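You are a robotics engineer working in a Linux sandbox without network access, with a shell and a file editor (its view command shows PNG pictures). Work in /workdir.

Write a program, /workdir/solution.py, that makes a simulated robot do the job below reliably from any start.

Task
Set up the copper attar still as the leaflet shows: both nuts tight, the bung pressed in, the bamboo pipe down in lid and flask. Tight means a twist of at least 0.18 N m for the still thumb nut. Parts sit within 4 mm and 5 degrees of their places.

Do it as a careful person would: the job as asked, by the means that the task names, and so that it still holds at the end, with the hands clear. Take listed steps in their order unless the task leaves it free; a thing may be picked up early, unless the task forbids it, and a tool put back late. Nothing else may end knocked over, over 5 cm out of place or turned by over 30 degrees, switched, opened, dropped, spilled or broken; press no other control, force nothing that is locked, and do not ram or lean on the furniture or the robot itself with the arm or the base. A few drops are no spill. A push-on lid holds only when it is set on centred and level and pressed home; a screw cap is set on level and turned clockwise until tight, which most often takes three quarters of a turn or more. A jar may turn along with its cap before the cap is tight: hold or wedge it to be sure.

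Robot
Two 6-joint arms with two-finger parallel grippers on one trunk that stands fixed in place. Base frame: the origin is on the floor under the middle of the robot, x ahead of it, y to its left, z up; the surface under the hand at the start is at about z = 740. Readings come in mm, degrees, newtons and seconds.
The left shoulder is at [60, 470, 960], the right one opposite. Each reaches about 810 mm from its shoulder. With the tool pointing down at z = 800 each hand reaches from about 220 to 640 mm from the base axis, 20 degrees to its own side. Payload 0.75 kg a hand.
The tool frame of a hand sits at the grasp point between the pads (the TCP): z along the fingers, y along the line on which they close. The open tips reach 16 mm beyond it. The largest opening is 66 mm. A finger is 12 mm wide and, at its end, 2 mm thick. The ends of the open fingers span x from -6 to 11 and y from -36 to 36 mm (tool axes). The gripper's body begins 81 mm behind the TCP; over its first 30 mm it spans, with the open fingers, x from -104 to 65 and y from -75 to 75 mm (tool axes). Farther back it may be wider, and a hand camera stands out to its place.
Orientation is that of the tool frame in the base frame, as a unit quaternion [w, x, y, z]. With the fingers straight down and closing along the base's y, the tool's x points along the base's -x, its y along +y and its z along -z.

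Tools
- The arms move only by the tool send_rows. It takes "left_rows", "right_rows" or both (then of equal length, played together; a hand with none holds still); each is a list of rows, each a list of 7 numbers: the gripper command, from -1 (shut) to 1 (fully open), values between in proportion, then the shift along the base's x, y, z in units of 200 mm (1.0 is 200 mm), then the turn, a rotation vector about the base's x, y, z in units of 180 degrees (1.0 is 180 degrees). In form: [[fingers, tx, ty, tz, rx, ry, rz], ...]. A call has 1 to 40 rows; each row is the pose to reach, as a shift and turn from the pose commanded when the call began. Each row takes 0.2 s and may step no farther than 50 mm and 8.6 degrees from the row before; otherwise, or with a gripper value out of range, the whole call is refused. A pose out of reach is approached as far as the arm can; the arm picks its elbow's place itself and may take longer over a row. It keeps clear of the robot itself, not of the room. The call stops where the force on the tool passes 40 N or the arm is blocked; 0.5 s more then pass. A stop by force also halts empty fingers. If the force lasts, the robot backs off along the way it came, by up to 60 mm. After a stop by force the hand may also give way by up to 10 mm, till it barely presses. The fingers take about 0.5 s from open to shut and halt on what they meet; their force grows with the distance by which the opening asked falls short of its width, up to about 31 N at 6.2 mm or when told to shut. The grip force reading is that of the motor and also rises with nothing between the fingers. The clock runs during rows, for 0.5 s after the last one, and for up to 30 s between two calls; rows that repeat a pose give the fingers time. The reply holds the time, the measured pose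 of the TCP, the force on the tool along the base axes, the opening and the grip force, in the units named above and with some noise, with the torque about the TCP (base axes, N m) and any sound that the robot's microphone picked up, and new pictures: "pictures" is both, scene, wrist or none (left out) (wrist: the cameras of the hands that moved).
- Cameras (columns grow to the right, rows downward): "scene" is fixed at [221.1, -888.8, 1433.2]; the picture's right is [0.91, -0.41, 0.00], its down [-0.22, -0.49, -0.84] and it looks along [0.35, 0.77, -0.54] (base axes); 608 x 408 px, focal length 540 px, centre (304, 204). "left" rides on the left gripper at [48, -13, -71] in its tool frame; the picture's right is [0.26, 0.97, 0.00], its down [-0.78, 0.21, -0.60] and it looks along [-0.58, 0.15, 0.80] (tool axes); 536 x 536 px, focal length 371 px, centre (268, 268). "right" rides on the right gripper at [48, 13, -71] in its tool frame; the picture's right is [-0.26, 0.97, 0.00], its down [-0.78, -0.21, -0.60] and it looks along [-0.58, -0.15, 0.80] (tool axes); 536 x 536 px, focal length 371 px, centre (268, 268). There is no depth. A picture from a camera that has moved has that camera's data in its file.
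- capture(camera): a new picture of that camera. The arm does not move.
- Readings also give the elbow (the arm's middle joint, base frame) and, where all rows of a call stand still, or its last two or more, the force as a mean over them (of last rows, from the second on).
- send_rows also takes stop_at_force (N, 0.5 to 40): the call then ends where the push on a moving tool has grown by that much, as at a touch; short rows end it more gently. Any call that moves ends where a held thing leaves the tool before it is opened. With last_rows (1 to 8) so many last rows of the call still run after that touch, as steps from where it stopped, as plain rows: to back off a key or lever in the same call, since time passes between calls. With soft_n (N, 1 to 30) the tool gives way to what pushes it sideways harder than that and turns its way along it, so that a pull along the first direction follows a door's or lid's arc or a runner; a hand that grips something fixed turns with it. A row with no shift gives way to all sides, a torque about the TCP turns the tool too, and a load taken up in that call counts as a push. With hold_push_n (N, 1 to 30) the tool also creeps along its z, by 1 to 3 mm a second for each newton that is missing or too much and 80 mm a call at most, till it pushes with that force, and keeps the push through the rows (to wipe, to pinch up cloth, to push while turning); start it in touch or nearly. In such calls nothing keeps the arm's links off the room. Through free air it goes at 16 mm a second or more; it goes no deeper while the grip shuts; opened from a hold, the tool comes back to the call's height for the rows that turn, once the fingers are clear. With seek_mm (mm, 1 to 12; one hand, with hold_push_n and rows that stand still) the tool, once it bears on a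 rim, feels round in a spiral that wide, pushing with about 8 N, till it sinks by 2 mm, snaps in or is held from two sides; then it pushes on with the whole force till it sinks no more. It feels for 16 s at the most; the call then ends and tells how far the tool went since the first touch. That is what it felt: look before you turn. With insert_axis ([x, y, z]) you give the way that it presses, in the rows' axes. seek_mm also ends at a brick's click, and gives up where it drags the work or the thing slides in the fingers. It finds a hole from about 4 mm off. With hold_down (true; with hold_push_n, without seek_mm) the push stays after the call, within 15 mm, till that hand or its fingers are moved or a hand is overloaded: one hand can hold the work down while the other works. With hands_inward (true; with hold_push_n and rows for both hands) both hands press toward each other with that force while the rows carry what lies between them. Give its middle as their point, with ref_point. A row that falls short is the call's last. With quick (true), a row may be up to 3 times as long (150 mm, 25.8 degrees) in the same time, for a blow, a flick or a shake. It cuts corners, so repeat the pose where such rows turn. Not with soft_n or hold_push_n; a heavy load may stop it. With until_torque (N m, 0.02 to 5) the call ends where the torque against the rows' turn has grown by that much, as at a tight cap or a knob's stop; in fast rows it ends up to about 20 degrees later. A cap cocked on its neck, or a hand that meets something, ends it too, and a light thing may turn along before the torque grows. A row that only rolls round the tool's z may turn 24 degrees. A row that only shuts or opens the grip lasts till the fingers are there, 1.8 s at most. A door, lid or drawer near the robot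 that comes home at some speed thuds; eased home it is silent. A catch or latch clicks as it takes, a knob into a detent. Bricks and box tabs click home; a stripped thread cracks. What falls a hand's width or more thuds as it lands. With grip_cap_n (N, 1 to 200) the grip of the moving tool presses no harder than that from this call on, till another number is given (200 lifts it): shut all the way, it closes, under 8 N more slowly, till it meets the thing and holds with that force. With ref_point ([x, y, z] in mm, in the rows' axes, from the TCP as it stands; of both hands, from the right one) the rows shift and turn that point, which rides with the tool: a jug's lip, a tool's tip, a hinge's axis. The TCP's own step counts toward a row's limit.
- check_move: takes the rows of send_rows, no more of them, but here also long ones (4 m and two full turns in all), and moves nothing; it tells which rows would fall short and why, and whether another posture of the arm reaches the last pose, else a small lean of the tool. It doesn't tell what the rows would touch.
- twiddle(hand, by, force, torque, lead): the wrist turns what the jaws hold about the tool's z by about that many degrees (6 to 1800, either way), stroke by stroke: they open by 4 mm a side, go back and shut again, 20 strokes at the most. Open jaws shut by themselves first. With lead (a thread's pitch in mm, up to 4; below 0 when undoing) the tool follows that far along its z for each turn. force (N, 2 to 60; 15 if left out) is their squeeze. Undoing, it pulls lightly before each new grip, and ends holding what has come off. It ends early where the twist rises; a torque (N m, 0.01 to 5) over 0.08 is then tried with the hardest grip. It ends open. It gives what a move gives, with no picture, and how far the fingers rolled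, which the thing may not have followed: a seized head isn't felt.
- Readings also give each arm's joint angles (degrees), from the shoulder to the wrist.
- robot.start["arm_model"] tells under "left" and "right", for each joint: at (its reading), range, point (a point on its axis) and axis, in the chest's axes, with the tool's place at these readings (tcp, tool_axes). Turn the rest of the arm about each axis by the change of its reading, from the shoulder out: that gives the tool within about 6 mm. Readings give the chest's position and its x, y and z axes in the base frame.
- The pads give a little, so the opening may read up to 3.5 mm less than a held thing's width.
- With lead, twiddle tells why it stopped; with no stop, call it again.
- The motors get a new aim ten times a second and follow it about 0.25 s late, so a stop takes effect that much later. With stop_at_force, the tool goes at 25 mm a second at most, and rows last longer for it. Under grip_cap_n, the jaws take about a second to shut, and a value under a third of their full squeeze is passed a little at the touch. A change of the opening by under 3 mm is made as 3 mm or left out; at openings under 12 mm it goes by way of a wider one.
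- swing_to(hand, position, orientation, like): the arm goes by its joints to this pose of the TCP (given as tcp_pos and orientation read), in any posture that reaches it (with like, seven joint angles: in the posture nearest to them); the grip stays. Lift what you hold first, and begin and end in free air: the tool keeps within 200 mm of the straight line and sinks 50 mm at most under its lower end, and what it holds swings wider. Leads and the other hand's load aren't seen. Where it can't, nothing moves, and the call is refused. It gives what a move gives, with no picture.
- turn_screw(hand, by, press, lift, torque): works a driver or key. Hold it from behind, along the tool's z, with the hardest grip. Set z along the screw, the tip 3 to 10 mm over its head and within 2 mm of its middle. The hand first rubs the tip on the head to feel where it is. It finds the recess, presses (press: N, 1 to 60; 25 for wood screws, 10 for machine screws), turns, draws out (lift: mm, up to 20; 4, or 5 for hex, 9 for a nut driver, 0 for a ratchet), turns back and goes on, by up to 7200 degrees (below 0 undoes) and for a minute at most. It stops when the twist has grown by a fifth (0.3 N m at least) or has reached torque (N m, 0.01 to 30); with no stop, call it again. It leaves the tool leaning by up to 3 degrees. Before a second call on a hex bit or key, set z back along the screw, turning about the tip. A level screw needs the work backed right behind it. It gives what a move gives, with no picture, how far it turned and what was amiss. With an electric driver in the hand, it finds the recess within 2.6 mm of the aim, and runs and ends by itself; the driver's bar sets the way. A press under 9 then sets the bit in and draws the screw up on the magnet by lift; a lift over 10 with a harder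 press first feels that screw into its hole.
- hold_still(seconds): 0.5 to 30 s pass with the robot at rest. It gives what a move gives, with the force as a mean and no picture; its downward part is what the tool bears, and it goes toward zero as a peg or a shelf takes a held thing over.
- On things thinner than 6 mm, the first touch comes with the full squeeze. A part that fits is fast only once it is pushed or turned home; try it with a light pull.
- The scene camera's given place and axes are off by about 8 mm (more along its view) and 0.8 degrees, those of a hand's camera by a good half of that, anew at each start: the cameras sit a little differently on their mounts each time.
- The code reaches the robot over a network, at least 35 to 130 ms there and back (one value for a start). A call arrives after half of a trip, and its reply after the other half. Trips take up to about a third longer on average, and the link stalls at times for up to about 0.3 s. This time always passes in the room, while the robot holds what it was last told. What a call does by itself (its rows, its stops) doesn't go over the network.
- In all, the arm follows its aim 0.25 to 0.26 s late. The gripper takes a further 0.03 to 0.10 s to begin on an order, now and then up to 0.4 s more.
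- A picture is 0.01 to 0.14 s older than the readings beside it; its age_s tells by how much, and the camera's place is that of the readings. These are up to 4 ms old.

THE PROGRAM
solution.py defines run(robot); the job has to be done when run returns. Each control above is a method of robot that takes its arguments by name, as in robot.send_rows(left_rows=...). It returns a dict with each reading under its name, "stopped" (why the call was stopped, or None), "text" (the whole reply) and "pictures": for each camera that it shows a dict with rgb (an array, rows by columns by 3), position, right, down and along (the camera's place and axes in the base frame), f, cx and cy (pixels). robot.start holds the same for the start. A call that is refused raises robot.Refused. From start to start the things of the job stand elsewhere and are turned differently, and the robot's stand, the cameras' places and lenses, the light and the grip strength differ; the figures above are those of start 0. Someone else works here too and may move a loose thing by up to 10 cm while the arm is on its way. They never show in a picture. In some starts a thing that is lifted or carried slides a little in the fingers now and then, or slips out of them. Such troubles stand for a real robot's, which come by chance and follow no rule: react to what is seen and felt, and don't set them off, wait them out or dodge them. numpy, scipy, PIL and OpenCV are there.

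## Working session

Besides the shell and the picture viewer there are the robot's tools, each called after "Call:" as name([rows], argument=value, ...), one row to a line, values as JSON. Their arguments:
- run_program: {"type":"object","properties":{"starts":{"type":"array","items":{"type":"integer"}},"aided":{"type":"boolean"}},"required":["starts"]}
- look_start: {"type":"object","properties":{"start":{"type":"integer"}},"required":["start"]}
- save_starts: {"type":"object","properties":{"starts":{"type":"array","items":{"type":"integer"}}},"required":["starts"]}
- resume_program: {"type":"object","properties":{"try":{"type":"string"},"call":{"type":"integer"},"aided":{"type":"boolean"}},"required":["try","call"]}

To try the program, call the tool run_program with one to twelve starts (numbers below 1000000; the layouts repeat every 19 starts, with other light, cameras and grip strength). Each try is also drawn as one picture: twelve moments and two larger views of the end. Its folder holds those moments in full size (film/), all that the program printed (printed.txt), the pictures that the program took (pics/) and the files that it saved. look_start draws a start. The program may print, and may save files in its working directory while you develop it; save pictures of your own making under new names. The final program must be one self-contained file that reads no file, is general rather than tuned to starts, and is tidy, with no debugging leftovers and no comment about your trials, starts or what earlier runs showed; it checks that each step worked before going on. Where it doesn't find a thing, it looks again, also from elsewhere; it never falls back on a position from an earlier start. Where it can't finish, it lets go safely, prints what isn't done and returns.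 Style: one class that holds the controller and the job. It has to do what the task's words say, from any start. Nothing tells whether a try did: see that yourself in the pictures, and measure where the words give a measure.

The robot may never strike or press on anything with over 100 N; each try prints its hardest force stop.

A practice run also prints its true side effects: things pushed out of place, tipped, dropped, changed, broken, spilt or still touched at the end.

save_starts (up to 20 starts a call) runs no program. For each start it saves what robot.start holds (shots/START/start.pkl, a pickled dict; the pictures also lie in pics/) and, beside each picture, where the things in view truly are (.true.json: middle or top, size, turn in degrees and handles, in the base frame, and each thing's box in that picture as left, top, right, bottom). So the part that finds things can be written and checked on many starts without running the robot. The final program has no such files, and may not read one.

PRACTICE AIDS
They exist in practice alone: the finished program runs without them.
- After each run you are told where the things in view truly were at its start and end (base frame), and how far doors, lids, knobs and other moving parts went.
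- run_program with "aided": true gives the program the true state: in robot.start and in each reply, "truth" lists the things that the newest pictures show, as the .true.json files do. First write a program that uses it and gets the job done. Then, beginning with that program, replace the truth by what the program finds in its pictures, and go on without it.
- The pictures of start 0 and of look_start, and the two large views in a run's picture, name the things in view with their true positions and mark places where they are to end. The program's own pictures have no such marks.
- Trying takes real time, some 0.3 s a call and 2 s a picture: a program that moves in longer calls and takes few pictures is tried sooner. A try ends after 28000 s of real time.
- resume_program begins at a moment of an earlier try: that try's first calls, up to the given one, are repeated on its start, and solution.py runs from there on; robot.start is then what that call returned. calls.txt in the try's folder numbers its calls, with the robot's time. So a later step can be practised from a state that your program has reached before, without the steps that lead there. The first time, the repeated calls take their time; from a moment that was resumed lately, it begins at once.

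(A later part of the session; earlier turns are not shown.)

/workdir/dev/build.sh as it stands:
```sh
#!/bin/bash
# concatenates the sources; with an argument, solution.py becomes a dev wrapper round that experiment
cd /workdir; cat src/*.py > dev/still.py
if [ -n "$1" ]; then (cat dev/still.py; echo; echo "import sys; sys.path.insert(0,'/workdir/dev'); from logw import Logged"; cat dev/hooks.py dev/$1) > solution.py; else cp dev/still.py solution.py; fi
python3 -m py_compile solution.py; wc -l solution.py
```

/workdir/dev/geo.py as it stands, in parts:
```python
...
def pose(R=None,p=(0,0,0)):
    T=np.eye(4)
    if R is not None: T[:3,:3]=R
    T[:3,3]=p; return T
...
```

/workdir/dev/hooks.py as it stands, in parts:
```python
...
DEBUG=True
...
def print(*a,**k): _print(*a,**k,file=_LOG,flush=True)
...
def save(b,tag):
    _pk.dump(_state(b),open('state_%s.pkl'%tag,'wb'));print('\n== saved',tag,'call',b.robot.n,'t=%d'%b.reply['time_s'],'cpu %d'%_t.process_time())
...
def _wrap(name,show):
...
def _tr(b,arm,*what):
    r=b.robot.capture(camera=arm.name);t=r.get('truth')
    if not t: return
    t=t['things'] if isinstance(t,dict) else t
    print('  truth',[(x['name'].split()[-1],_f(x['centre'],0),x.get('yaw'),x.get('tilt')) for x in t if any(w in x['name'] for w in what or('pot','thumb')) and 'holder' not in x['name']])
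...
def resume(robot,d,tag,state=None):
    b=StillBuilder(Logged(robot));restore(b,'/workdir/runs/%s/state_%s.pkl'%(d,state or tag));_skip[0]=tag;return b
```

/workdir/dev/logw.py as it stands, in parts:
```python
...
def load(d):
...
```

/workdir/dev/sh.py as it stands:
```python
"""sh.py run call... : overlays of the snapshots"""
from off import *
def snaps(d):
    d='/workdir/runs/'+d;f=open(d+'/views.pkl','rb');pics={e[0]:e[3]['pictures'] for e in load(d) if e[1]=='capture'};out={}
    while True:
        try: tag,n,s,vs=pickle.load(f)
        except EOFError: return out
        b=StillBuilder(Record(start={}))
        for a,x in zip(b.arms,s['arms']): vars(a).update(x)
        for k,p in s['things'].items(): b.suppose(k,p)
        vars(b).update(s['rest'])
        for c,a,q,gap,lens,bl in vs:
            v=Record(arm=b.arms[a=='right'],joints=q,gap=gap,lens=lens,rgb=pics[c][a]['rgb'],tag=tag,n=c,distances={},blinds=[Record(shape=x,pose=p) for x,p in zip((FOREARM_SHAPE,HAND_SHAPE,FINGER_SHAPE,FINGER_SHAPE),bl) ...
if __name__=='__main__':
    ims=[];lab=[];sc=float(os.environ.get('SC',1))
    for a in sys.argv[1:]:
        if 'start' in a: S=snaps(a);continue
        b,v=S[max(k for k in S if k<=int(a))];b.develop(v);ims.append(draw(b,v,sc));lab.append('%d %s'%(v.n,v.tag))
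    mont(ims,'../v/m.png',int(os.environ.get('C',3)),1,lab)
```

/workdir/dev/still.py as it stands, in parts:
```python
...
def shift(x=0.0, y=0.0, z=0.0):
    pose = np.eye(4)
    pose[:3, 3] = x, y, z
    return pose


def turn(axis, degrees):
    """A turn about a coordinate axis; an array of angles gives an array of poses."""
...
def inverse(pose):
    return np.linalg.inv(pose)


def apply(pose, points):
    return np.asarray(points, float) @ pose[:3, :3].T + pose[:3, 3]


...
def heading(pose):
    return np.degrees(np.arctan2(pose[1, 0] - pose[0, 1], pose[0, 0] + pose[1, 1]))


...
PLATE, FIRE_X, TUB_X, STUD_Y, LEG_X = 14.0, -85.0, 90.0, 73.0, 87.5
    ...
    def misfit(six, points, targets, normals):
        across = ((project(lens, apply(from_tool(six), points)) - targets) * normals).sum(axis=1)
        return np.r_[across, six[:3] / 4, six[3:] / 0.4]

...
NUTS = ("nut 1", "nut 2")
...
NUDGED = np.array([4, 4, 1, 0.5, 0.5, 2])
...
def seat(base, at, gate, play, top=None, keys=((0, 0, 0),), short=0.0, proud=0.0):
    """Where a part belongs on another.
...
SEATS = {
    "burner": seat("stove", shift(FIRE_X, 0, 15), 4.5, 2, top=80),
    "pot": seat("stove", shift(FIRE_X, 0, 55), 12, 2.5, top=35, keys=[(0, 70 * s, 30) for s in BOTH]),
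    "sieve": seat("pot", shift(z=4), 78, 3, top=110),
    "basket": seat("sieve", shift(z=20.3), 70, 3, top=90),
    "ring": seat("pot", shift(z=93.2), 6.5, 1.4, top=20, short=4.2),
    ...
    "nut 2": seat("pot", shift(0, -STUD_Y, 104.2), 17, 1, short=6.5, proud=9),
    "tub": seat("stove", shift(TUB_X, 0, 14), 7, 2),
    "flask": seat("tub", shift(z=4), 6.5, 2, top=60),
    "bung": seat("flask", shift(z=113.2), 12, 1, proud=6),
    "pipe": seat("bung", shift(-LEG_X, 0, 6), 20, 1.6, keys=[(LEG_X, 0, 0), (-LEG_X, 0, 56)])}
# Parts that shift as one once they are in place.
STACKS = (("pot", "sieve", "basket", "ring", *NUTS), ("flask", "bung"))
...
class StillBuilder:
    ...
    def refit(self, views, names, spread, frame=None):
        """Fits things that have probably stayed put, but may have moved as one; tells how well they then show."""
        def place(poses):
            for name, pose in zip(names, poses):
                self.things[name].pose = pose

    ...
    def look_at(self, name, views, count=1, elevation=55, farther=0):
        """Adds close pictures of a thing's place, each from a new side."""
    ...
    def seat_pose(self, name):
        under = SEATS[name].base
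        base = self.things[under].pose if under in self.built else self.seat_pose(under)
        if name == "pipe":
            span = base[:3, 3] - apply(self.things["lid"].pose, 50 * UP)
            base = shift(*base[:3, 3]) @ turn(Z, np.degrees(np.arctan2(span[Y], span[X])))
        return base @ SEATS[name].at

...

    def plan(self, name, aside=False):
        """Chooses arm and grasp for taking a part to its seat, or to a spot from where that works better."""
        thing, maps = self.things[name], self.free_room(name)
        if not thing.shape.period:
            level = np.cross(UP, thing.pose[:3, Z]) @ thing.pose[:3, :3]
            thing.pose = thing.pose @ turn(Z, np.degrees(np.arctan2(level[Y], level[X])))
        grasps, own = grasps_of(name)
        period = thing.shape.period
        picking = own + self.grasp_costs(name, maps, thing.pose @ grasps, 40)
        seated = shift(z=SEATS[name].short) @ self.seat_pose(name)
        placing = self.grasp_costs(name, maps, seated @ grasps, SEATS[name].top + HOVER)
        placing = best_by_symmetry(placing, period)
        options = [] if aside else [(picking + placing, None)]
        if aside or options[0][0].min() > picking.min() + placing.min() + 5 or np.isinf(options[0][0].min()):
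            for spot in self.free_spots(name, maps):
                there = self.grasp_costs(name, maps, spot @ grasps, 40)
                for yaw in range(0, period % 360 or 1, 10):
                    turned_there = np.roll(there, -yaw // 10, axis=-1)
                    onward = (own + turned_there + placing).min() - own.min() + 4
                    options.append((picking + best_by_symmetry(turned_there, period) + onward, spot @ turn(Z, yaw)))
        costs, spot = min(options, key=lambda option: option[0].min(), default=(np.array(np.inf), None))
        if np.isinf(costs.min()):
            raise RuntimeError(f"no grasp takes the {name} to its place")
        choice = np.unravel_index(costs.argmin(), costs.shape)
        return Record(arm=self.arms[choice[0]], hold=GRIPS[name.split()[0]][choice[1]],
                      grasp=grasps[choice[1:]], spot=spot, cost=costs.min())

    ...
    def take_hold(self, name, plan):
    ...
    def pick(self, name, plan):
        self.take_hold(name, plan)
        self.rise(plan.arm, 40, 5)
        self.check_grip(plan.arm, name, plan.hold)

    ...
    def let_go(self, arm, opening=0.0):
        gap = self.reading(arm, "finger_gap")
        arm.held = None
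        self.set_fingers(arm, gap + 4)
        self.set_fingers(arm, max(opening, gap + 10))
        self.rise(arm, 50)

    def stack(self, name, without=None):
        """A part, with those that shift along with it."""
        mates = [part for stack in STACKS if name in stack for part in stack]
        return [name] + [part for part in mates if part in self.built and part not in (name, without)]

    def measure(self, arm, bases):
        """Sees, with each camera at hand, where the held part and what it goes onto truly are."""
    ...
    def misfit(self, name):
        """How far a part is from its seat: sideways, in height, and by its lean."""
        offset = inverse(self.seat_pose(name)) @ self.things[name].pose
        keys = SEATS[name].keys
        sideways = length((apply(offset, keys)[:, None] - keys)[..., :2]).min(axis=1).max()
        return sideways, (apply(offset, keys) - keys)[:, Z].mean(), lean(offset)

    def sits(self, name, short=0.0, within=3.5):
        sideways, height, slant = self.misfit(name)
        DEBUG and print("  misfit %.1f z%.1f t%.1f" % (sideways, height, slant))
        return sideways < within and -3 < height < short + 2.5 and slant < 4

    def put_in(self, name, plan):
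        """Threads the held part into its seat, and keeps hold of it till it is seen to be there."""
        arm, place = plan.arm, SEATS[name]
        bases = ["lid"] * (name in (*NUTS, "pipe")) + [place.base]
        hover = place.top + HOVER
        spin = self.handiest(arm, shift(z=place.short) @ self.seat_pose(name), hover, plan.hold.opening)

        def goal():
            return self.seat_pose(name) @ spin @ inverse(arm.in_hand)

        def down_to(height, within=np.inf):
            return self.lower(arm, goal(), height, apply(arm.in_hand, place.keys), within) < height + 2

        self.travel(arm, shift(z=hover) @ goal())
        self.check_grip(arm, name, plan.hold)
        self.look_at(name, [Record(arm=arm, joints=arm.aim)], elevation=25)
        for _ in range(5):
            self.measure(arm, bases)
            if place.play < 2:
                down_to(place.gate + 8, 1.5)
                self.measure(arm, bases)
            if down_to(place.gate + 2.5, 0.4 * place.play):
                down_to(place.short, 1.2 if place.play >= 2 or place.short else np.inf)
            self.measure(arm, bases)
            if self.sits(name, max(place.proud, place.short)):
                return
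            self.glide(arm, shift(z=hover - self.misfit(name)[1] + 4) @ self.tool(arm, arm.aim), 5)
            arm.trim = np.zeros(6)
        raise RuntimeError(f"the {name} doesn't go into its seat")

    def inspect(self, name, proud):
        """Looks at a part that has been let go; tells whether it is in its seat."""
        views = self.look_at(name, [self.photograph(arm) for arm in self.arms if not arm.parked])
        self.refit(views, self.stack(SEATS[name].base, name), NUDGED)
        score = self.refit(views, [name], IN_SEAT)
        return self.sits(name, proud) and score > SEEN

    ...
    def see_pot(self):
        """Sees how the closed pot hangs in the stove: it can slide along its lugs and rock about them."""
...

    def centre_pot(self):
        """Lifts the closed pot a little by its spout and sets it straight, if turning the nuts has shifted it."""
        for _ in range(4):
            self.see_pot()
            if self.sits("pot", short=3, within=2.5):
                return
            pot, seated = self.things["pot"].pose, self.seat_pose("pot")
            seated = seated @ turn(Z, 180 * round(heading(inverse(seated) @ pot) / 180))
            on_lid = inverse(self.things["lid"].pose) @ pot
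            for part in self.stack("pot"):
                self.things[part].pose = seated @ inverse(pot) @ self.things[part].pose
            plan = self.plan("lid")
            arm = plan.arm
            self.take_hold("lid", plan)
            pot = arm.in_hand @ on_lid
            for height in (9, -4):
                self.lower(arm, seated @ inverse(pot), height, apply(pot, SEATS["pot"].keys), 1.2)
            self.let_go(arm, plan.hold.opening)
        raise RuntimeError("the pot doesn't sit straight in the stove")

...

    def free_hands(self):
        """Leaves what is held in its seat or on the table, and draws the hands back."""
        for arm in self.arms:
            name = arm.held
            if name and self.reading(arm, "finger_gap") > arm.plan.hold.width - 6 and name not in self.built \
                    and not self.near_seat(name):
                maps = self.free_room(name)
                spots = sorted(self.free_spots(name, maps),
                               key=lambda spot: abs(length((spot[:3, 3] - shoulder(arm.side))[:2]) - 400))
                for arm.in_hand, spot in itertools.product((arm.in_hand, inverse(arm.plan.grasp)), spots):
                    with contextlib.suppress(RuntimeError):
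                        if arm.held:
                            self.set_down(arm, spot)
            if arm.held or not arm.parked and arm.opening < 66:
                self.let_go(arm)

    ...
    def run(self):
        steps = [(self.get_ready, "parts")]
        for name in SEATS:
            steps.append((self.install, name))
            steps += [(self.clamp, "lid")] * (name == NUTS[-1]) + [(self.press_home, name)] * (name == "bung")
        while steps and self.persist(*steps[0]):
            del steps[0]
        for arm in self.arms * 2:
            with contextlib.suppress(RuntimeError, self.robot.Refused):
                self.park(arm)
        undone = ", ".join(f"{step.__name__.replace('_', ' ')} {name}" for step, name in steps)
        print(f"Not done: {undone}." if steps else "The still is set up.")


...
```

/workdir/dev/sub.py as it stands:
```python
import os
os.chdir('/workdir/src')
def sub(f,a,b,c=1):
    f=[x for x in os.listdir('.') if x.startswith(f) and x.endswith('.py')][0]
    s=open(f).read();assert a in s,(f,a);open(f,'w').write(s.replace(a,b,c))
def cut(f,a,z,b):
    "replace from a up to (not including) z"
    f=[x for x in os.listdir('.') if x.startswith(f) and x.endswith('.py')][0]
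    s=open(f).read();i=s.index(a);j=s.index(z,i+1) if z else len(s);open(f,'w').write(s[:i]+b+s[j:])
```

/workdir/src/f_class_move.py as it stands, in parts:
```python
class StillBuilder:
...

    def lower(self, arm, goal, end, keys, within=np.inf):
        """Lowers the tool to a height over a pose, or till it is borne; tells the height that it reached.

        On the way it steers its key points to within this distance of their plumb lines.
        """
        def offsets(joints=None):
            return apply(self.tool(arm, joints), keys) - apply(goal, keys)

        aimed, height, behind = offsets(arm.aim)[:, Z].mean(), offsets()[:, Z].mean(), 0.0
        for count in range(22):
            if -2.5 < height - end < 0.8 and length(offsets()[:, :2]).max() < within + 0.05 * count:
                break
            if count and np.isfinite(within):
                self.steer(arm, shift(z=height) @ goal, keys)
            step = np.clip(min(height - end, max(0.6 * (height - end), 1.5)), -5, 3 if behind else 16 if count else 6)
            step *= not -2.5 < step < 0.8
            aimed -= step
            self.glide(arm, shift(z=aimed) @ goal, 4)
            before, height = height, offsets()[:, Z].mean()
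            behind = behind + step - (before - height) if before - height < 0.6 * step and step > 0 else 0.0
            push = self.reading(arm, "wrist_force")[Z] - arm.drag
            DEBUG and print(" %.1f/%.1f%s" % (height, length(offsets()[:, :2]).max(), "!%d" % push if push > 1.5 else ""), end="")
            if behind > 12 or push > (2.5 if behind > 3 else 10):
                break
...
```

```bash
cd /workdir; ls; ls shots/0/pics; python3 -c "
import json
t=json.load(open('shots/0/pics/000_scene.true.json'))
for x in (t['things'] if isinstance(t,dict) else t): print(x)
print([k for k in t] if isinstance(t,dict) else '')
"; cat runs/035_start0/dev.txt | head -60; cat dev/logw.py
```

```text
__pycache__
dev
pics
runs
shots
solution.py
src
start0
v
000_left.json
000_left.png
000_left.true.json
000_right.json
000_right.png
000_right.true.json
000_scene.json
000_scene.png
000_scene.true.json
{'name': 'clay stove', 'centre': [548.0, 5.0, 787.0], 'size': [340.0, 170.0, 95.0], 'yaw': -93.0, 'tilt': 0, 'foot_top_z': [740.0, 835.0], 'box': [223, 165, 347, 292]}
{'name': 'spirit burner', 'centre': [315.0, 437.0, 757.0], 'size': [44.0, 44.0, 34.0], 'yaw': -21.0, 'tilt': 0, 'foot_top_z': [740.0, 774.0], 'box': [129, 158, 147, 174]}
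{'name': 'still pot', 'centre': [592.0, 264.0, 800.0], 'size': [124.0, 168.0, 121.0], 'yaw': -90.0, 'tilt': 0, 'foot_top_z': [740.0, 861.0], 'box': [223, 130, 289, 177]}
{'name': 'steam sieve', 'centre': [640.0, 437.0, 785.0], 'size': [84.0, 84.0, 91.0], 'yaw': 104.0, 'tilt': 0, 'foot_top_z': [740.0, 831.0], 'box': [242, 118, 256, 138]}
{'name': 'petal basket', 'centre': [467.0, 431.0, 770.0], 'size': [80.0, 80.0, 60.0], 'yaw': -102.0, 'tilt': 0, 'foot_top_z': [740.0, 800.0], 'box': [179, 140, 210, 167]}
{'name': 'sealing ring', 'centre': [360.0, 85.0, 744.0], 'size': [122.0, 122.0, 8.0], 'yaw': -90.0, 'tilt': 0, 'foot_top_z': [740.0, 748.0], 'box': [157, 219, 214, 254]}
{'name': 'still lid', 'centre': [355.0, 260.0, 766.0], 'size': [124.0, 171.0, 52.0], 'yaw': -5.0, 'tilt': 0, 'foot_top_z': [740.0, 792.0], 'box': [141, 178, 193, 218]}
{'name': 'cooling tub', 'centre': [542.0, -304.0, 772.0], 'size': [120.0, 120.0, 64.0], 'yaw': -97.0, 'tilt': 0, 'foot_top_z': [740.0, 804.0], 'box': [307, 281, 378, 354]}
{'name': 'receiver flask', 'centre': [711.0, -442.0, 802.0], 'size': [84.0, 84.0, 125.0], 'yaw': -157.0, 'tilt': 0, 'foot_top_z': [740.0, 865.0], 'box': [448, 294, 502, 369]}
{'name': 'bamboo pipe', 'centre': [424.0, -362.0, 811.0], 'size': [194.0, 16.0, 117.0], 'yaw': -87.0, 'tilt': 0, 'foot_top_z': [752.0, 869.0], 'box': [262, 287, 324, 408]}
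{'name': 'still thumb nut', 'centre': [387.0, -152.0, 748.0], 'size': [26.0, 26.0, 16.0], 'yaw': 92.0, 'tilt': 0, 'foot_top_z': [740.0, 756.0], 'box': [222, 291, 237, 305]}
{'name': 'still thumb nut', 'centre': [366.0, -94.0, 748.0], 'size': [26.0, 26.0, 16.0], 'yaw': 32.0, 'tilt': 0, 'foot_top_z': [740.0, 756.0], 'box': [203, 276, 217, 289]}
{'name': 'cork bung', 'centre': [392.0, -216.0, 752.0], 'size': [34.0, 34.0, 24.0], 'yaw': -98.0, 'tilt': 0, 'foot_top_z': [740.0, 764.0], 'box': [233, 307, 252, 328]}
{'name': 'nut holder', 'centre': [342.0, -46.0, 750.0], 'size': [100.0, 44.0, 20.0], 'yaw': -105.0, 'tilt': 0, 'foot_top_z': [740.0, 760.0], 'box': [179, 254, 204, 292]}
{'name': 'pipe holder', 'centre': [424.0, -362.0, 782.0], 'size': [220.0, 50.0, 84.0], 'yaw': -87.0, 'tilt': 0, 'foot_top_z': [740.0, 824.0], 'box': [251, 299, 330, 408]}
['time_s', 'things']

== saved press_bung call 0 t=2285 cpu 0
 plan bung right cost 4.8 tilt 21 w 34 at (544,-75,873) lean 0 
  confirm#3 0.90 27.3/4.6 25.0/1.6 17.2/1.7 12.1/2.1 3.7/0.4 | -0.1/0.5!3 0.4/3.1!3 |   press 5 [ 0.3 -0.   0. ] [-1.58 -1.24  8.08] 24.2
   press 8 [-0.5 -1.3 -0.4] [-6.43 -5.15 10.84] 24.2
   press 12 [-1.  -1.9 -0.8] [-5.47 -4.2  13.89] 24.2
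   press 15 [-1.5 -2.5 -1.5] [-1.94 -1.5  18.17] 24.2
  SOUND#15 snap
   press 18 [-1.2 -2.4 -2. ] [ 0.25  0.34 20.44] 24.2
   press 22 [-1.3 -2.4 -1.9] [ 2.48  2.33 24.01] 24.2
  flask [0.88, 0.85]  bung [0.9, 0.86]  misfit 0.2 z0.6 t0.2
  inspect#25 0.89 True

== saved insta_pipe call 25 t=2326 cpu 4
  misfit 386.0 z-126.6 t0.0
 plan pipe right cost 9.9 tilt 44 w 16 at (427,-357,752) lean 0 
  confirm#29 0.84 29.8/1.4 17.6/2.7 10.5/0.7 6.4/0.7 |  confirm#34 0.86 3.9/0.8 1.6/0.5 0.4/1.0 -0.4/0.7 |  gap 14.6
  lid [0.93, 0.9]  bung [0.86, 0.83]  pipe [0.75, 0.82]  hold#48 (1.7,-0.0,-0.8,-2.6,-0.6,-0.8)
 35.4/2.2 25.5/1.6 |  lid [0.92, 0.91]  bung [0.88, 0.85]  pipe [0.87, 0.83]  hold#52 (2.0,0.0,-1.0,-2.5,-0.4,-0.8)
 25.9/1.4 25.0/0.8 24.3/1.1 23.9/1.3 23.2/1.6 21.9/1.3 22.6/0.8 | 18.1/0.8 10.0/1.6 5.7/2.2 -0.5/2.7 |  lid [0.92, 0.91]  bung [0.89, 0.85]  pipe [0.83, 0.81]  hold#65 (2.2,0.1,-0.8,-2.2,0.2,-0.7)
  misfit 2.0 z-0.5 t0.7
  bung [0.9, 0.88]  pipe [0.36, 0.76]  misfit 4.2 z-15.8 t7.0
  inspect#75 0.79 False
Setback: the pipe hasn't stayed in its seat.
  pipe [0.73, 0.71]  close#81 pipe True 0.74
  misfit 4.1 z-15.9 t7.2
 plan pipe left cost 8.9 tilt 43 w 16 at (547,16,863) lean 7 
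  confirm#85 0.86 32.0/4.8 20.9/0.6 13.4/0.6 8.3/0.4 6.4/0.5 |  confirm#91 0.86 5.5/1.2 4.0/1.2 1.5/1.0 0.5/0.8 |  gap 14.6
  lid [0.91, 0.89]  bung [0.9, 0.87]  pipe [0.7, 0.72]  hold#104 (1.5,0.2,-1.6,2.7,-0.2,2.0)
 35.6/2.2 33.9/2.0 27.6/0.5 |  lid [0.89, 0.87]  bung [0.91, 0.88]  pipe [0.8, 0.74]  hold#109 (1.5,0.1,-1.5,2.9,0.0,1.8)
 24.7/0.9 24.0/1.1 20.8/0.5 | 17.4/0.8 13.1/0.5 5.4/0.9 2.9/0.7 -0.4/1.1 |  lid [0.87, 0.87]  bung [0.88, 0.85]  pipe [0.84, 0.82]  hold#119 (1.7,0.2,-1.6,3.0,-0.3,1.9)
  misfit 1.4 z-0.3 t0.3
  bung [0.89, 0.86]  pipe [0.49, 0.83]  misfit 2.9 z-12.4 t6.2
  inspect#128 0.86 False
Setback: the pipe hasn't stayed in its seat.
  pipe [0.78, 0.76]  close#133 pipe True 0.79
  misfit 3.0 z-13.1 t6.4
 plan pipe left cost 9.0 tilt 43 w 16 at (545,14,865) lean 6 
  confirm#137 0.84 31.0/1.8 19.9/1.9 12.1/0.3 7.3/0.9 6.8/1.3 |  confirm#143 0.82 5.3/0.9 2.5/1.0 2.7/0.3 2.7/1.1 -2.9/0.8 -4.2/2.1 3.1/0.4 3.6/0.5 2.9/1.7 -2.5/1.6 -1.9/1.0 |  gap 14.6
  lid [0.93, 0.9]  bung [0.9, 0.89]  pipe [0.75, 0.73]  hold#163 (1.8,0.1,-0.6,0.3,-0.4,0.3)
 37.3/1.1 34.0/1.3 29.8/0.6 29.0/0.3 28.5/0.3 |  lid [0.92, 0.89]  bung [0.88, 0.88]  pipe [0.76, 0.74]  hold#170 (1.7,0.1,-0.6,0.3,-0.6,0.5)
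 25.7/0.5 25.9/1.3 23.9/0.6 21.9/0.5 | 14.4/3.0 9.1/0.9 -0.6/0.7 |  lid [0.91, 0.89]  bung [0.9, 0.87]  pipe [0.84, 0.81]  hold#179 (1.8,0.1,-0.6,0.6,-0.8,0.7)
  misfit 1.4 z-0.6 t0.9
  bung [0.87, 0.85]  pipe [0.44, 0.84]  misfit 3.4 z-12.9 t6.1
  inspect#188 0.87 False
Setback: the pipe hasn't stayed in its seat.
  pipe [0.82, 0.78]  close#193 pipe True 0.81
  misfit 3.3 z-14.2 t6.0
 plan pipe left cost 8.9 tilt 43 w 16 at (547,15,864) lean 6 
  confirm#197 0.80 36.1/2.3 21.8/1.2 11.3/0.5 10.0/0.7 7.6/0.9 4.0/1.2 |  confirm#204 0.82 0.4/3.7 0.2/1.8 0.1/1.8 -0.1/0.8 |  gap 14.6
  lid [0.93, 0.89]  bung [0.89, 0.89]  pipe [0.71, 0.72]  hold#217 (0.3,0.4,1.7,0.3,-1.1,0.1)
 32.9/1.2 32.7/1.0 31.4/0.6 29.1/0.7 28.6/0.9 |  lid [0.93, 0.89]  bung [0.91, 0.87]  pipe [0.74, 0.73]  hold#224 (0.3,0.3,1.7,0.4,-0.9,0.0)
 26.9/0.3 22.3/1.4 22.2/1.5 22.3/0.5 | 19.0/1.4 16.5/0.9!1 0.7/1.4 |  lid [0.91, 0.88]  bung [0.92, 0.86]  pipe [0.81, 0.81]  hold#233 (0.4,0.3,1.7,0.5,-1.1,0.0)
  misfit 1.6 z0.9 t0.6
  bung [0.87, 0.86]  pipe [0.43, 0.82]  misfit 2.4 z-11.9 t4.7
  inspect#242 0.85 False
Setback: the pipe hasn't stayed in its seat.
  pipe [0.79, 0.75]  close#247 pipe True 0.78
  misfit 2.5 z-12.5 t5.1
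 plan pipe left cost 8.9 tilt 42 w 16 at (547,13,866) lean 5 
import pickle, os, numpy as np
class Logged:
    """dev wrapper: logs all calls and replies (pictures without pixels) to log.pkl"""
    def __init__(s,robot):
        s._r=robot; s.start=robot.start; s.Refused=robot.Refused; s.n=0
        s._f=open('log.pkl','wb'); s._put('start',{},robot.start)
    def _put(s,name,kw,r):
        r=dict(r)
        if r.get('pictures'):
            import cv2
            r['pictures']={k:{a:(b if a!='rgb' else cv2.imencode('.png',b[...,::-1],[cv2.IMWRITE_PNG_COMPRESSION,1])[1]) for a,b in v.items()} for k,v in r['pictures'].items()}
        pickle.dump((s.n,name,kw,r),s._f); s._f.flush()
    def __getattr__(s,name):
        f=getattr(s._r,name)
        def g(**kw):
            r=f(**kw)
            if name!='check_move': s.n+=1
            s._put(name,kw,r); return r
        return g
def load(d):
    import cv2,glob
    if isinstance(d,int): d=glob.glob('/workdir/runs/%03d_*'%d)[0]
    out=[]
    with open(d+'/log.pkl','rb') as f:
        while True:
            try: e=pickle.load(f)
            except EOFError: break
            for v in (e[3].get('pictures') or {}).values(): v['rgb']=np.ascontiguousarray(cv2.imdecode(v['rgb'],1)[...,::-1])
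            out.append(e)
    return out
```

View /workdir/start0/pics/000_scene.png

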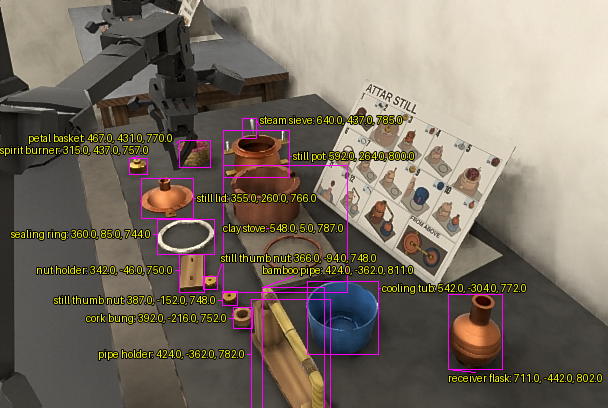

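```bash
cd /workdir/dev; python3 - <<'E'
from sub import *
sub('e_','shift(-LEG_X, 0, 6), 20, 1.6','shift(-LEG_X, 0, 0.5), 25, 1.6')
E
cat > /workdir/dev/x_p.py <<'E'
def run(robot):
    b=resume(robot,'035_start0','insta_pipe')
    name='pipe'
    plan=b.plan(name);arm=plan.arm
    b.pick(name,plan)
    try: b.put_in(name,plan)
    except RuntimeError as e: print(e)
    _tr(b,arm,'pipe','bung','lid')
    save(b,'in')
    goal=b.seat_pose(name)@inverse(arm.in_hand)
    b.lower(arm,goal,-5,apply(arm.in_hand,SEATS[name].keys))
    _tr(b,arm,'pipe','bung','lid')
    b.measure(arm,['lid','bung']);b.sits(name)
    b.let_go(arm,plan.hold.opening)
    _tr(b,arm,'pipe','bung','lid')
    b.inspect(name,0)
E
cd /workdir; dev/build.sh x_p.py
```

```text
1911 solution.py
```

Call:
resume_program(try="035_start0", call=1233, aided=true)

```text
start 0: the program ran to its end; ended at 2435 s after 69 calls; force stops 0; side effects: none; picture: runs/036_start0/film.png
truly, at the start (base frame, mm): clay stove middle [548.0, 5.0, 787.0], turned -93.0 degrees; spirit burner middle [315.0, 437.0, 757.0], turned -21.0 degrees; still pot middle [592.0, 264.0, 800.0], turned -90.0 degrees; steam sieve middle [640.0, 437.0, 785.0], turned 104.0 degrees; petal basket middle [467.0, 431.0, 770.0], turned -102.0 degrees; sealing ring middle [360.0, 85.0, 744.0], turned -90.0 degrees; still lid middle [355.0, 260.0, 766.0], turned -5.0 degrees; cooling tub middle [542.0, -304.0, 772.0], turned -97.0 degrees; receiver flask middle [711.0, -442.0, 802.0], turned -157.0 degrees; bamboo pipe middle [424.0, -362.0, 811.0], turned -87.0 degrees; still thumb nut middle [387.0, -152.0, 748.0], turned 92.0 degrees; still thumb nut middle [366.0, -94.0, 748.0], turned 32.0 degrees;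 cork bung middle [392.0, -216.0, 752.0], turned -98.0 degrees; nut holder middle [342.0, -46.0, 750.0], turned -105.0 degrees; pipe holder middle [424.0, -362.0, 782.0], turned -87.0 degrees
truly, at the end (base frame, mm): clay stove middle [548.0, 5.0, 787.0], turned -93.0 degrees; still pot middle [554.0, 90.0, 855.0], turned -95.0 degrees; still lid middle [552.0, 89.0, 923.0], turned 86.0 degrees; cooling tub middle [544.0, -83.0, 787.0], turned -119.0 degrees; receiver flask middle [545.0, -81.0, 822.0], turned -119.0 degrees; bamboo pipe middle [549.0, 3.0, 921.0], turned -92.0 degrees; still thumb nut middle [627.0, 83.0, 908.0], turned 39.0 degrees; cork bung middle [545.0, -81.0, 884.0], turned -10.0 degrees; leaflet middle [816.0, -60.0, 873.0], turned -81.0 degrees; pipe holder middle [423.0, -362.0, 782.0], turned -87.0 degrees; nut holder middle [342.0, -46.0, 750.0], turned -105.0 degrees
```

```bash
cd /workdir; cat runs/036_start0/dev.txt
```

```text
 plan pipe right cost 9.9 tilt 44 w 16 at (427,-357,752) lean 0 
  confirm#4 0.83 32.0/3.0 15.8/1.7 10.9/0.5 6.1/0.9 |  confirm#9 0.86 3.7/0.8 1.4/1.2 0.3/0.9 |  gap 14.6
  lid [0.94, 0.91]  bung [0.85, 0.83]  pipe [0.8, 0.81]  hold#22 (1.7,0.2,0.4,-1.7,-0.6,-0.4)
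 41.0/3.2 29.1/1.2 31.0/2.2 37.3/1.3 37.2/2.2 28.2/1.0 36.5/1.0 38.0/1.3 29.8/1.3 29.2/2.4 37.8/0.8 35.7/2.0 33.2/1.3 |  lid [0.92, 0.89]  bung [0.89, 0.86]  pipe [0.87, 0.83]  hold#37 (1.9,0.3,0.5,-1.4,-0.6,-0.5)
 33.8/1.4 30.8/2.2 30.0/0.6 30.0/0.6 28.5/0.5 28.6/0.7 27.1/0.6 | 23.5/1.0 18.8/0.5 10.5/2.4 3.2/2.9 2.7/2.9 1.5/3.3 0.8/3.0 |  lid [0.91, 0.88]  bung [0.87, 0.86]  pipe [0.83, 0.8]  hold#53 (2.1,0.2,0.5,-1.3,1.1,-0.2)
  misfit 2.3 z0.9 t2.6
  truth [('lid', '(553,91,923)', 86.0, 1), ('pipe', '(550,6,932)', -92.0, 3), ('bung', '(546,-80,884)', -10.0, 1)]

== saved in call 54 t=2404 cpu 14
 -5.0/4.4 |  truth [('lid', '(553,91,923)', 86.0, 1), ('pipe', '(551,5,927)', -91.0, 4), ('bung', '(546,-81,884)', -10.0, 0)]
  lid [0.88, 0.85]  bung [0.85, 0.85]  pipe [0.8, 0.77]  hold#58 (2.3,0.2,0.3,-1.1,2.5,0.1)
  misfit 2.9 z-4.6 t2.3
  truth [('lid', '(552,89,923)', 86.0, 0), ('pipe', '(549,3,921)', -92.0, 7), ('bung', '(545,-81,884)', -10.0, 0)]
  bung [0.82, 0.79]  pipe [0.42, 0.73]  misfit 4.3 z-10.6 t6.8
  inspect#69 0.76 False
```

```bash
cd /workdir/dev; python3 - <<'E'
from sub import *
sub('e_','"pot": seat("stove", shift(FIRE_X, 0, 55)','"pot": seat("stove", shift(FIRE_X - 0.7, 0, 55)')
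sub('e_','shift(TUB_X, 0, 14), 7, 2)','shift(TUB_X + 0.7, 0, 14), 7, 2)')
sub('e_','''# Parts that shift as one''','''# The bung has no stop for the pipe, which stays level only if spout and bung are this far apart.
SPAN = 2 * LEG_X + 2
# Parts that shift as one''')
sub('f_','''def lower(self, arm, goal, end, keys, within=np.inf):''','''def lower(self, arm, goal, end, keys, within=np.inf, under=2.5):''')
sub('f_','if -2.5 < height - end < 0.8 and','if -under < height - end < 0.8 and')
sub('f_','step *= not -2.5 < step < 0.8','step *= not -under < step < 0.8')
sub('h_','''        def down_to(height, within=np.inf):
            return self.lower(arm, goal(), height, apply(arm.in_hand, place.keys), within) < height + 2
''','''        def down_to(height, *precision):
            return self.lower(arm, goal(), height, apply(arm.in_hand, place.keys), *precision) < height + 2
''')
sub('h_','down_to(place.gate + 8, 1.5)','down_to(place.gate + 9, 1.5, 6)')
sub('h_','1.2 if place.play >= 2 or place.short else np.inf','1.2 if place.play > 1 or place.short else np.inf')
cut('h_','    def centre_pot(self):',None,'''    def reseat(self, name, goal, handle, lift):
        """Lifts a part a little, by the handle part that is fast on it, and sets it down at the goal."""
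        before = self.things[name].pose
        on_handle = inverse(self.things[handle].pose) @ before
        for part in self.stack(name) * (handle != name):
            self.things[part].pose = goal @ inverse(before) @ self.things[part].pose
        plan = self.plan(handle, stay=True)
        arm = plan.arm
        self.take_hold(handle, plan)
        in_hand = arm.in_hand @ on_handle
        for height, within in ((lift, 0.8), (-4, 1.2)):
            self.lower(arm, goal @ inverse(in_hand), height, apply(in_hand, SEATS[name].keys), within)
        self.let_go(arm, plan.hold.opening)
        for part in self.stack(name)[1:] * (handle == name):
            self.things[part].pose = self.seat_pose(part)

    def centre_pot(self):
        """Sets the closed pot straight, if turning the nuts has shifted it."""
        for within in (2.0, 2.3, 2.6, 3.0):
            self.see_pot()
            if self.sits("pot", 3, within):
                return
            seated = self.seat_pose("pot")
            self.reseat("pot", seated @ turn(Z, 180 * round(heading(inverse(seated) @ self.things["pot"].pose) / 180)), "lid", 9)
        raise RuntimeError("the pot doesn't sit straight in the stove")

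    def flask_error(self):
        """Sees how far the flask has to move, along and across the stove, to suit the pipe."""
        views = self.look_at("flask", self.look_at("lid", [], 1, 50, 60), 2, 45, 30)
        for names in (["stove"], ["lid"], ["tub"], self.stack("flask")):
            self.refit(views, names, NUDGED)
        spout, neck = (apply(inverse(self.things["stove"].pose), self.things[name].pose[:3, 3]) for name in ("lid", "bung"))
        DEBUG and print("  span", np.round(spout, 1), np.round(neck, 1))
        return np.array([np.clip(spout[X] + SPAN, TUB_X - 2.5, TUB_X + 2.5), 0]) - neck[:2]
''')
sub('h_','def plan(self, name, aside=False):','def plan(self, name, aside=False, stay=False):')
sub('h_','''        options = [] if aside else [(picking + placing, None)]
        if aside or options[0][0].min() > picking.min() + placing.min() + 5 or np.isinf(options[0][0].min()):
''','''        direct = picking if stay else picking + placing
        options = [] if aside else [(direct, None)]
        if aside or direct.min() > picking.min() + placing.min() + 5:
''')
sub('i_','''    def free_hands(self):''','''    def line_up(self, name, again):
        """Shifts the flask within its play, till its bung is as far from the spout as the pipe needs."""
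        for within in (1.0, 1.2, 1.5, 1.8, 2.2):
            error = self.flask_error()
            if self.sits(name) and abs(error[X]) < within and abs(error[Y]) < 2.2:
                return
            way = self.things["stove"].pose[:2, :2] @ error
            self.reseat(name, shift(*way, -self.misfit(name)[1]) @ self.things[name].pose, name, 4)
        raise RuntimeError(f"the {name} doesn't line up with the spout")

    def free_hands(self):''')
cut('i_','        steps = [(self.get_ready','        while steps','''        after = {NUTS[-1]: [(self.clamp, "lid")], "bung": [(self.press_home, "bung"), (self.line_up, "flask")]}
        steps = [(self.get_ready, "parts")]
        for name in SEATS:
            steps += [(self.install, name), *after.get(name, ())]
''')
E
cat > /workdir/dev/x_r.py <<'E'
ATTEMPTS=2
_wrap('flask_error',lambda b,r:_tr(b,[a for a in b.arms if not a.parked][0],'lid','flask','tub','bung'))
def run(robot):
    b=resume(robot,'035_start0','line__flask','insta_pipe');b.run()
E
cd /workdir; dev/build.sh x_r.py
```

```text
1926 solution.py
```

Call:
resume_program(try="035_start0", call=1233, aided=true)

```text
start 0: the program ran to its end; ended at 2450 s after 48 calls; force stops 1, the hardest at 40 N; side effects: none; picture: runs/037_start0/film.png
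truly, at the start (base frame, mm): clay stove middle [548.0, 5.0, 787.0], turned -93.0 degrees; spirit burner middle [315.0, 437.0, 757.0], turned -21.0 degrees; still pot middle [592.0, 264.0, 800.0], turned -90.0 degrees; steam sieve middle [640.0, 437.0, 785.0], turned 104.0 degrees; petal basket middle [467.0, 431.0, 770.0], turned -102.0 degrees; sealing ring middle [360.0, 85.0, 744.0], turned -90.0 degrees; still lid middle [355.0, 260.0, 766.0], turned -5.0 degrees; cooling tub middle [542.0, -304.0, 772.0], turned -97.0 degrees; receiver flask middle [711.0, -442.0, 802.0], turned -157.0 degrees; bamboo pipe middle [424.0, -362.0, 811.0], turned -87.0 degrees; still thumb nut middle [387.0, -152.0, 748.0], turned 92.0 degrees; still thumb nut middle [366.0, -94.0, 748.0], turned 32.0 degrees; cork bung middle [392.0, -216.0, 752.0], turned -98.0 degrees; nut holder middle [342.0, -46.0, 750.0], turned -105.0 degrees; pipe holder middle [424.0, -362.0, 782.0], turned -87.0 degrees
truly, at the end (base frame, mm): clay stove middle [548.0, 5.0, 787.0], turned -93.0 degrees; still pot middle [554.0, 89.0, 855.0], turned -95.0 degrees; still lid middle [552.0, 89.0, 923.0], turned 86.0 degrees; cooling tub middle [541.0, -86.0, 787.0], turned -116.0 degrees; receiver flask middle [519.0, -104.0, 816.0], turned -143.0 degrees; bamboo pipe middle [424.0, -362.0, 811.0], turned -87.0 degrees; still thumb nut middle [626.0, 83.0, 908.0], turned 39.0 degrees; cork bung middle [480.0, -135.0, 853.0], turned -41.0 degrees; pipe holder middle [424.0, -362.0, 782.0], turned -87.0 degrees
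```

```bash
cd /workdir; cat runs/037_start0/dev.txt
```

```text
== saved line__flask call 0 t=2326 cpu 0
  stove [0.87, 0.85]  lid [0.91, 0.88]  tub [0.81, 0.76]  flask [0.87, 0.84]  span [-84.6   0.1 156.8] [ 86.6   1.1 132. ]
  truth [('lid', '(552,89,923)', 86.0, 0), ('tub', '(544,-83,787)', -119.0, 0), ('flask', '(545,-81,821)', -119.0, 0), ('bung', '(545,-81,884)', -11.0, 0)]
  misfit 1.2 z0.2 t0.3
 plan flask right cost 3.2 tilt 21 w 29.5 at (545,-75,758) lean 0 
  confirm#10 0.87 38.0/4.2 18.2/1.7 10.0/1.6 4.4/0.9 |  confirm#15 0.86 4.7/1.1 0.0/0.9 -0.1/1.2 -0.1/1.2 -1.6/1.0 |Setback: the right arm stopped: stopped in row 10 (right hand): the force on the tool passed its limit at 40 N (the readings are from after the stop); the commanded pose is now the measured one.
  stove [0.88, 0.86]  lid [0.93, 0.91]  tub [0.45, 0.56, 0.52]  flask [0.15, 0.16, 0.26]  span [-84.5  -0.1 156.9] [ 85.3  42.3 131.7]
  truth [('lid', '(552,89,923)', 86.0, 0), ('tub', '(541,-86,787)', -116.0, 0), ('flask', '(519,-104,816)', -143.0, 53), ('bung', '(480,-135,853)', -41.0, 53)]
  misfit 17.1 z1.2 t7.2
 plan flask right cost 2.0 tilt 21 w 29.5 at (530,-92,759) lean 7 
Setback: the flask isn't where it was.
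Not done: line up flask, install pipe.
```

```bash
cd /workdir/dev; python3 - <<'E'
from logw import load
for n,name,kw,r in load(37):
    if 14<=n<=30 and name=='send_rows':
        print(n,len(kw['right_rows']),r['right_tcp_pos'],r['right_wrist_force'],r['right_finger_gap'],r['right_finger_force'],r['stopped'])
E
SC=1 C=2 python3 sh.py 037_start0 10 15
```

```text
14 2 [543.1, -79.1, 875.3] [1.0, 0.5, 1.9] 47.7 0.0 None
16 2 [544.0, -78.7, 875.6] [1.2, 0.6, 2.3] 47.7 0.1 None
17 2 [543.0, -79.4, 870.9] [3.4, 1.5, 2.1] 47.7 0.1 None
18 2 [542.3, -79.6, 870.8] [-5.7, -5.3, 1.1] 47.7 0.1 None
19 2 [542.3, -79.6, 870.8] [-4.7, -5.0, 1.0] 47.7 0.1 None
20 2 [542.1, -79.1, 869.3] [-9.7, -8.3, -0.3] 47.7 0.0 None
21 3 [542.9, -78.1, 868.0] [5.4, 2.5, 1.4] 32.9 0.0 None
22 3 [541.6, -79.4, 868.0] [-10.1, -8.6, -0.1] 29.1 31.3 None
23 20 [542.4, -77.1, 869.6] [-2.4, -3.5, -0.5] 29.1 31.1 None
24 20 [542.7, -76.9, 875.0] [-5.4, -6.8, -1.5] 29.1 31.1 None
25 20 [543.2, -77.5, 877.9] [-10.0, -9.9, -2.4] 29.1 31.6 None
26 20 [543.1, -77.4, 879.6] [-9.7, -11.8, -2.9] 29.1 30.9 None
27 20 [516.6, -72.7, 869.9] [2.7, 5.3, 23.5] 30.4 31.2 None
28 20 [500.7, -78.8, 869.8] [7.5, 11.7, 22.3] 37.5 30.8 None
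29 10 [492.8, -78.5, 876.1] [-4.0, -4.9, 0.5] 26.0 31.0 stopped in row 10 (right hand): the force on the tool passed its limit at 40 N (the readings are from after the stop); the commanded pose is now the measured one
30 3 [490.4, -78.9, 875.3] [-6.7, -7.1, 0.6] 29.8 0.1 None
```

View /workdir/v/m.png

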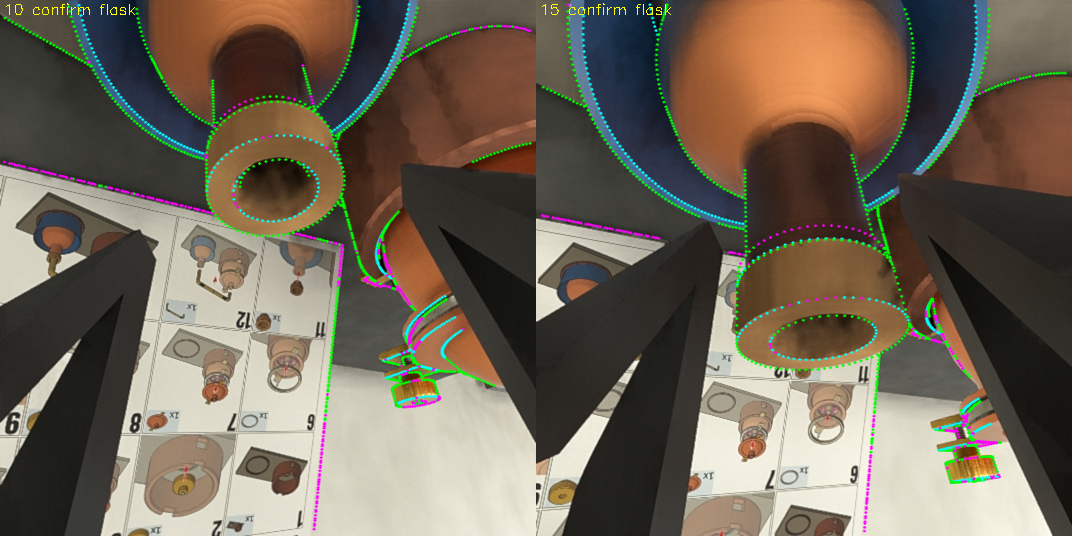

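View /workdir/runs/037_start0/film.png

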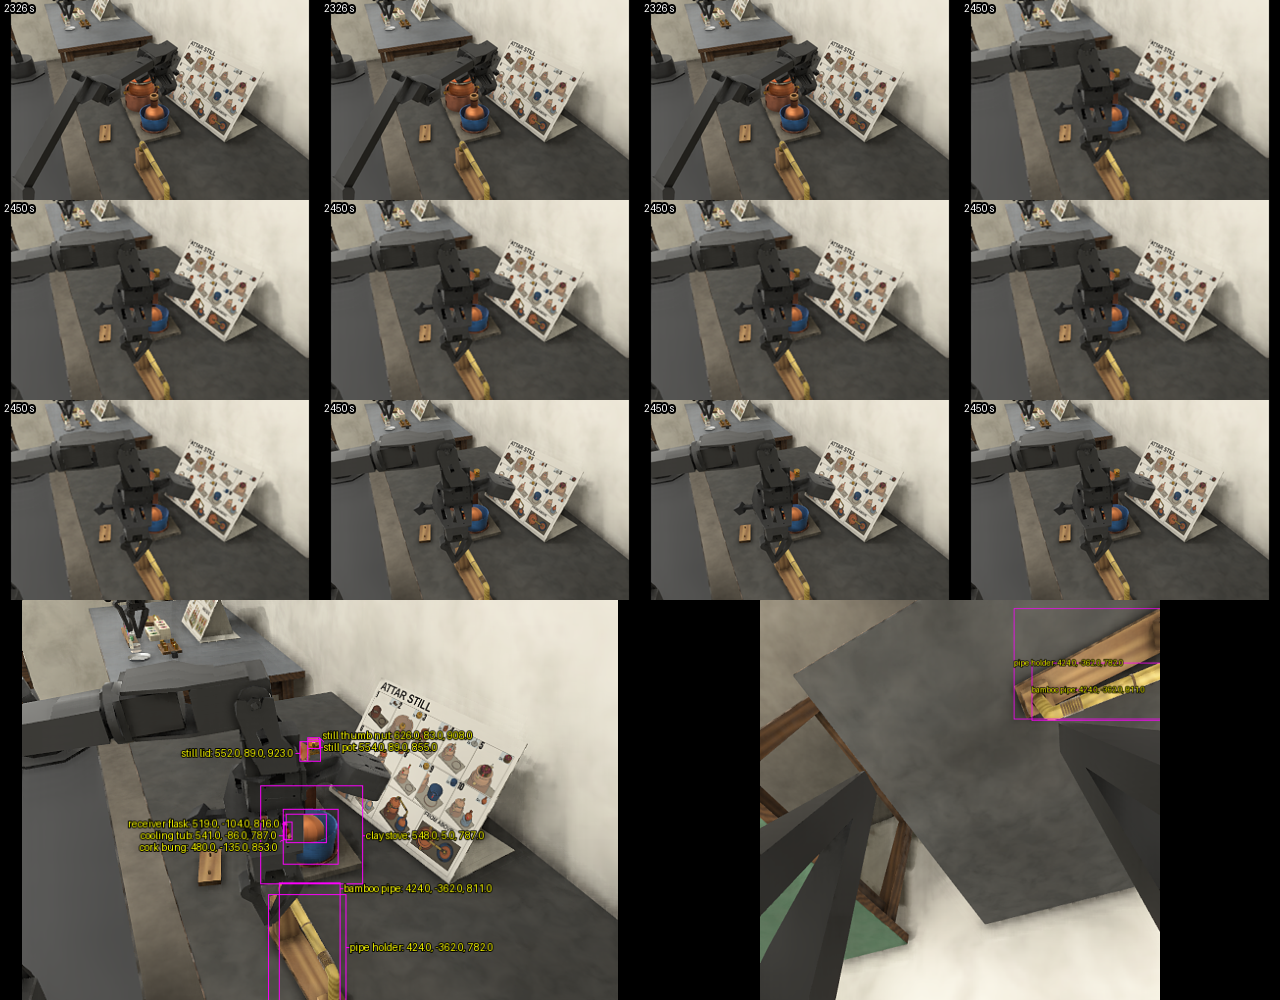

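```bash
cd /workdir/dev; python3 - <<'E'
from sub import *
cut('h_','    def reseat(self','    def centre_pot','''    def reseat(self, name, move, handle, lift):
        """Lifts a part a little, by a handle that is fast on it, and sets it down after this move."""
        plan = self.plan(handle, stay=True)
        arm, on_handle = plan.arm, inverse(self.things[handle].pose) @ self.things[name].pose
        seen = self.take_hold(handle, plan)
        for part in set(self.stack(name)) - {handle}:
            self.things[part].pose = move @ self.things[part].pose
        keys = apply(arm.in_hand @ on_handle, SEATS[name].keys)
        for height, within in ((lift, 0.8), (-4, 1.2)):
            self.lower(arm, move @ seen @ inverse(arm.in_hand), height, keys, within)
        self.let_go(arm, plan.hold.opening)

''')
sub('h_','''            seated = self.seat_pose("pot")
            self.reseat("pot", seated @ turn(Z, 180 * round(heading(inverse(seated) @ self.things["pot"].pose) / 180)), "lid", 9)
''','''            pot, seated = self.things["pot"].pose, self.seat_pose("pot")
            seated = seated @ turn(Z, 180 * round(heading(inverse(seated) @ pot) / 180))
            self.reseat("pot", seated @ inverse(pot), "lid", 9)
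''')
sub('i_','shift(*way, -self.misfit(name)[1]) @ self.things[name].pose, name, 4)','shift(*way, -self.misfit(name)[1]), name, 4)')
sub('h_','''        seen = self.take_hold(handle, plan)
''','''        self.take_hold(handle, plan)
        goal = move @ self.things[handle].pose @ inverse(arm.in_hand)
''')
sub('h_','self.lower(arm, move @ seen @ inverse(arm.in_hand), height','self.lower(arm, goal, height')
E
cd /workdir; dev/build.sh x_r.py
```

```text
1924 solution.py
```

Call:
resume_program(try="035_start0", call=1233, aided=true)

```text
start 0: the program ran to its end; ended at 2677 s after 183 calls; force stops 0; side effects: none; picture: runs/038_start0/film.png
truly, at the start (base frame, mm): clay stove middle [548.0, 5.0, 787.0], turned -93.0 degrees; spirit burner middle [315.0, 437.0, 757.0], turned -21.0 degrees; still pot middle [592.0, 264.0, 800.0], turned -90.0 degrees; steam sieve middle [640.0, 437.0, 785.0], turned 104.0 degrees; petal basket middle [467.0, 431.0, 770.0], turned -102.0 degrees; sealing ring middle [360.0, 85.0, 744.0], turned -90.0 degrees; still lid middle [355.0, 260.0, 766.0], turned -5.0 degrees; cooling tub middle [542.0, -304.0, 772.0], turned -97.0 degrees; receiver flask middle [711.0, -442.0, 802.0], turned -157.0 degrees; bamboo pipe middle [424.0, -362.0, 811.0], turned -87.0 degrees; still thumb nut middle [387.0, -152.0, 748.0], turned 92.0 degrees; still thumb nut middle [366.0, -94.0, 748.0], turned 32.0 degrees; cork bung middle [392.0, -216.0, 752.0], turned -98.0 degrees; nut holder middle [342.0, -46.0, 750.0], turned -105.0 degrees; pipe holder middle [424.0, -362.0, 782.0], turned -87.0 degrees
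truly, at the end (base frame, mm): clay stove middle [548.0, 5.0, 787.0], turned -93.0 degrees; still pot middle [554.0, 90.0, 855.0], turned -95.0 degrees; still lid middle [552.0, 89.0, 923.0], turned 86.0 degrees; cooling tub middle [544.0, -83.0, 787.0], turned -119.0 degrees; receiver flask middle [544.0, -85.0, 821.0], turned -115.0 degrees; bamboo pipe middle [424.0, -362.0, 811.0], turned -87.0 degrees; still thumb nut middle [627.0, 83.0, 908.0], turned 39.0 degrees; cork bung middle [544.0, -85.0, 884.0], turned -7.0 degrees; pipe holder middle [424.0, -362.0, 782.0], turned -87.0 degrees
```

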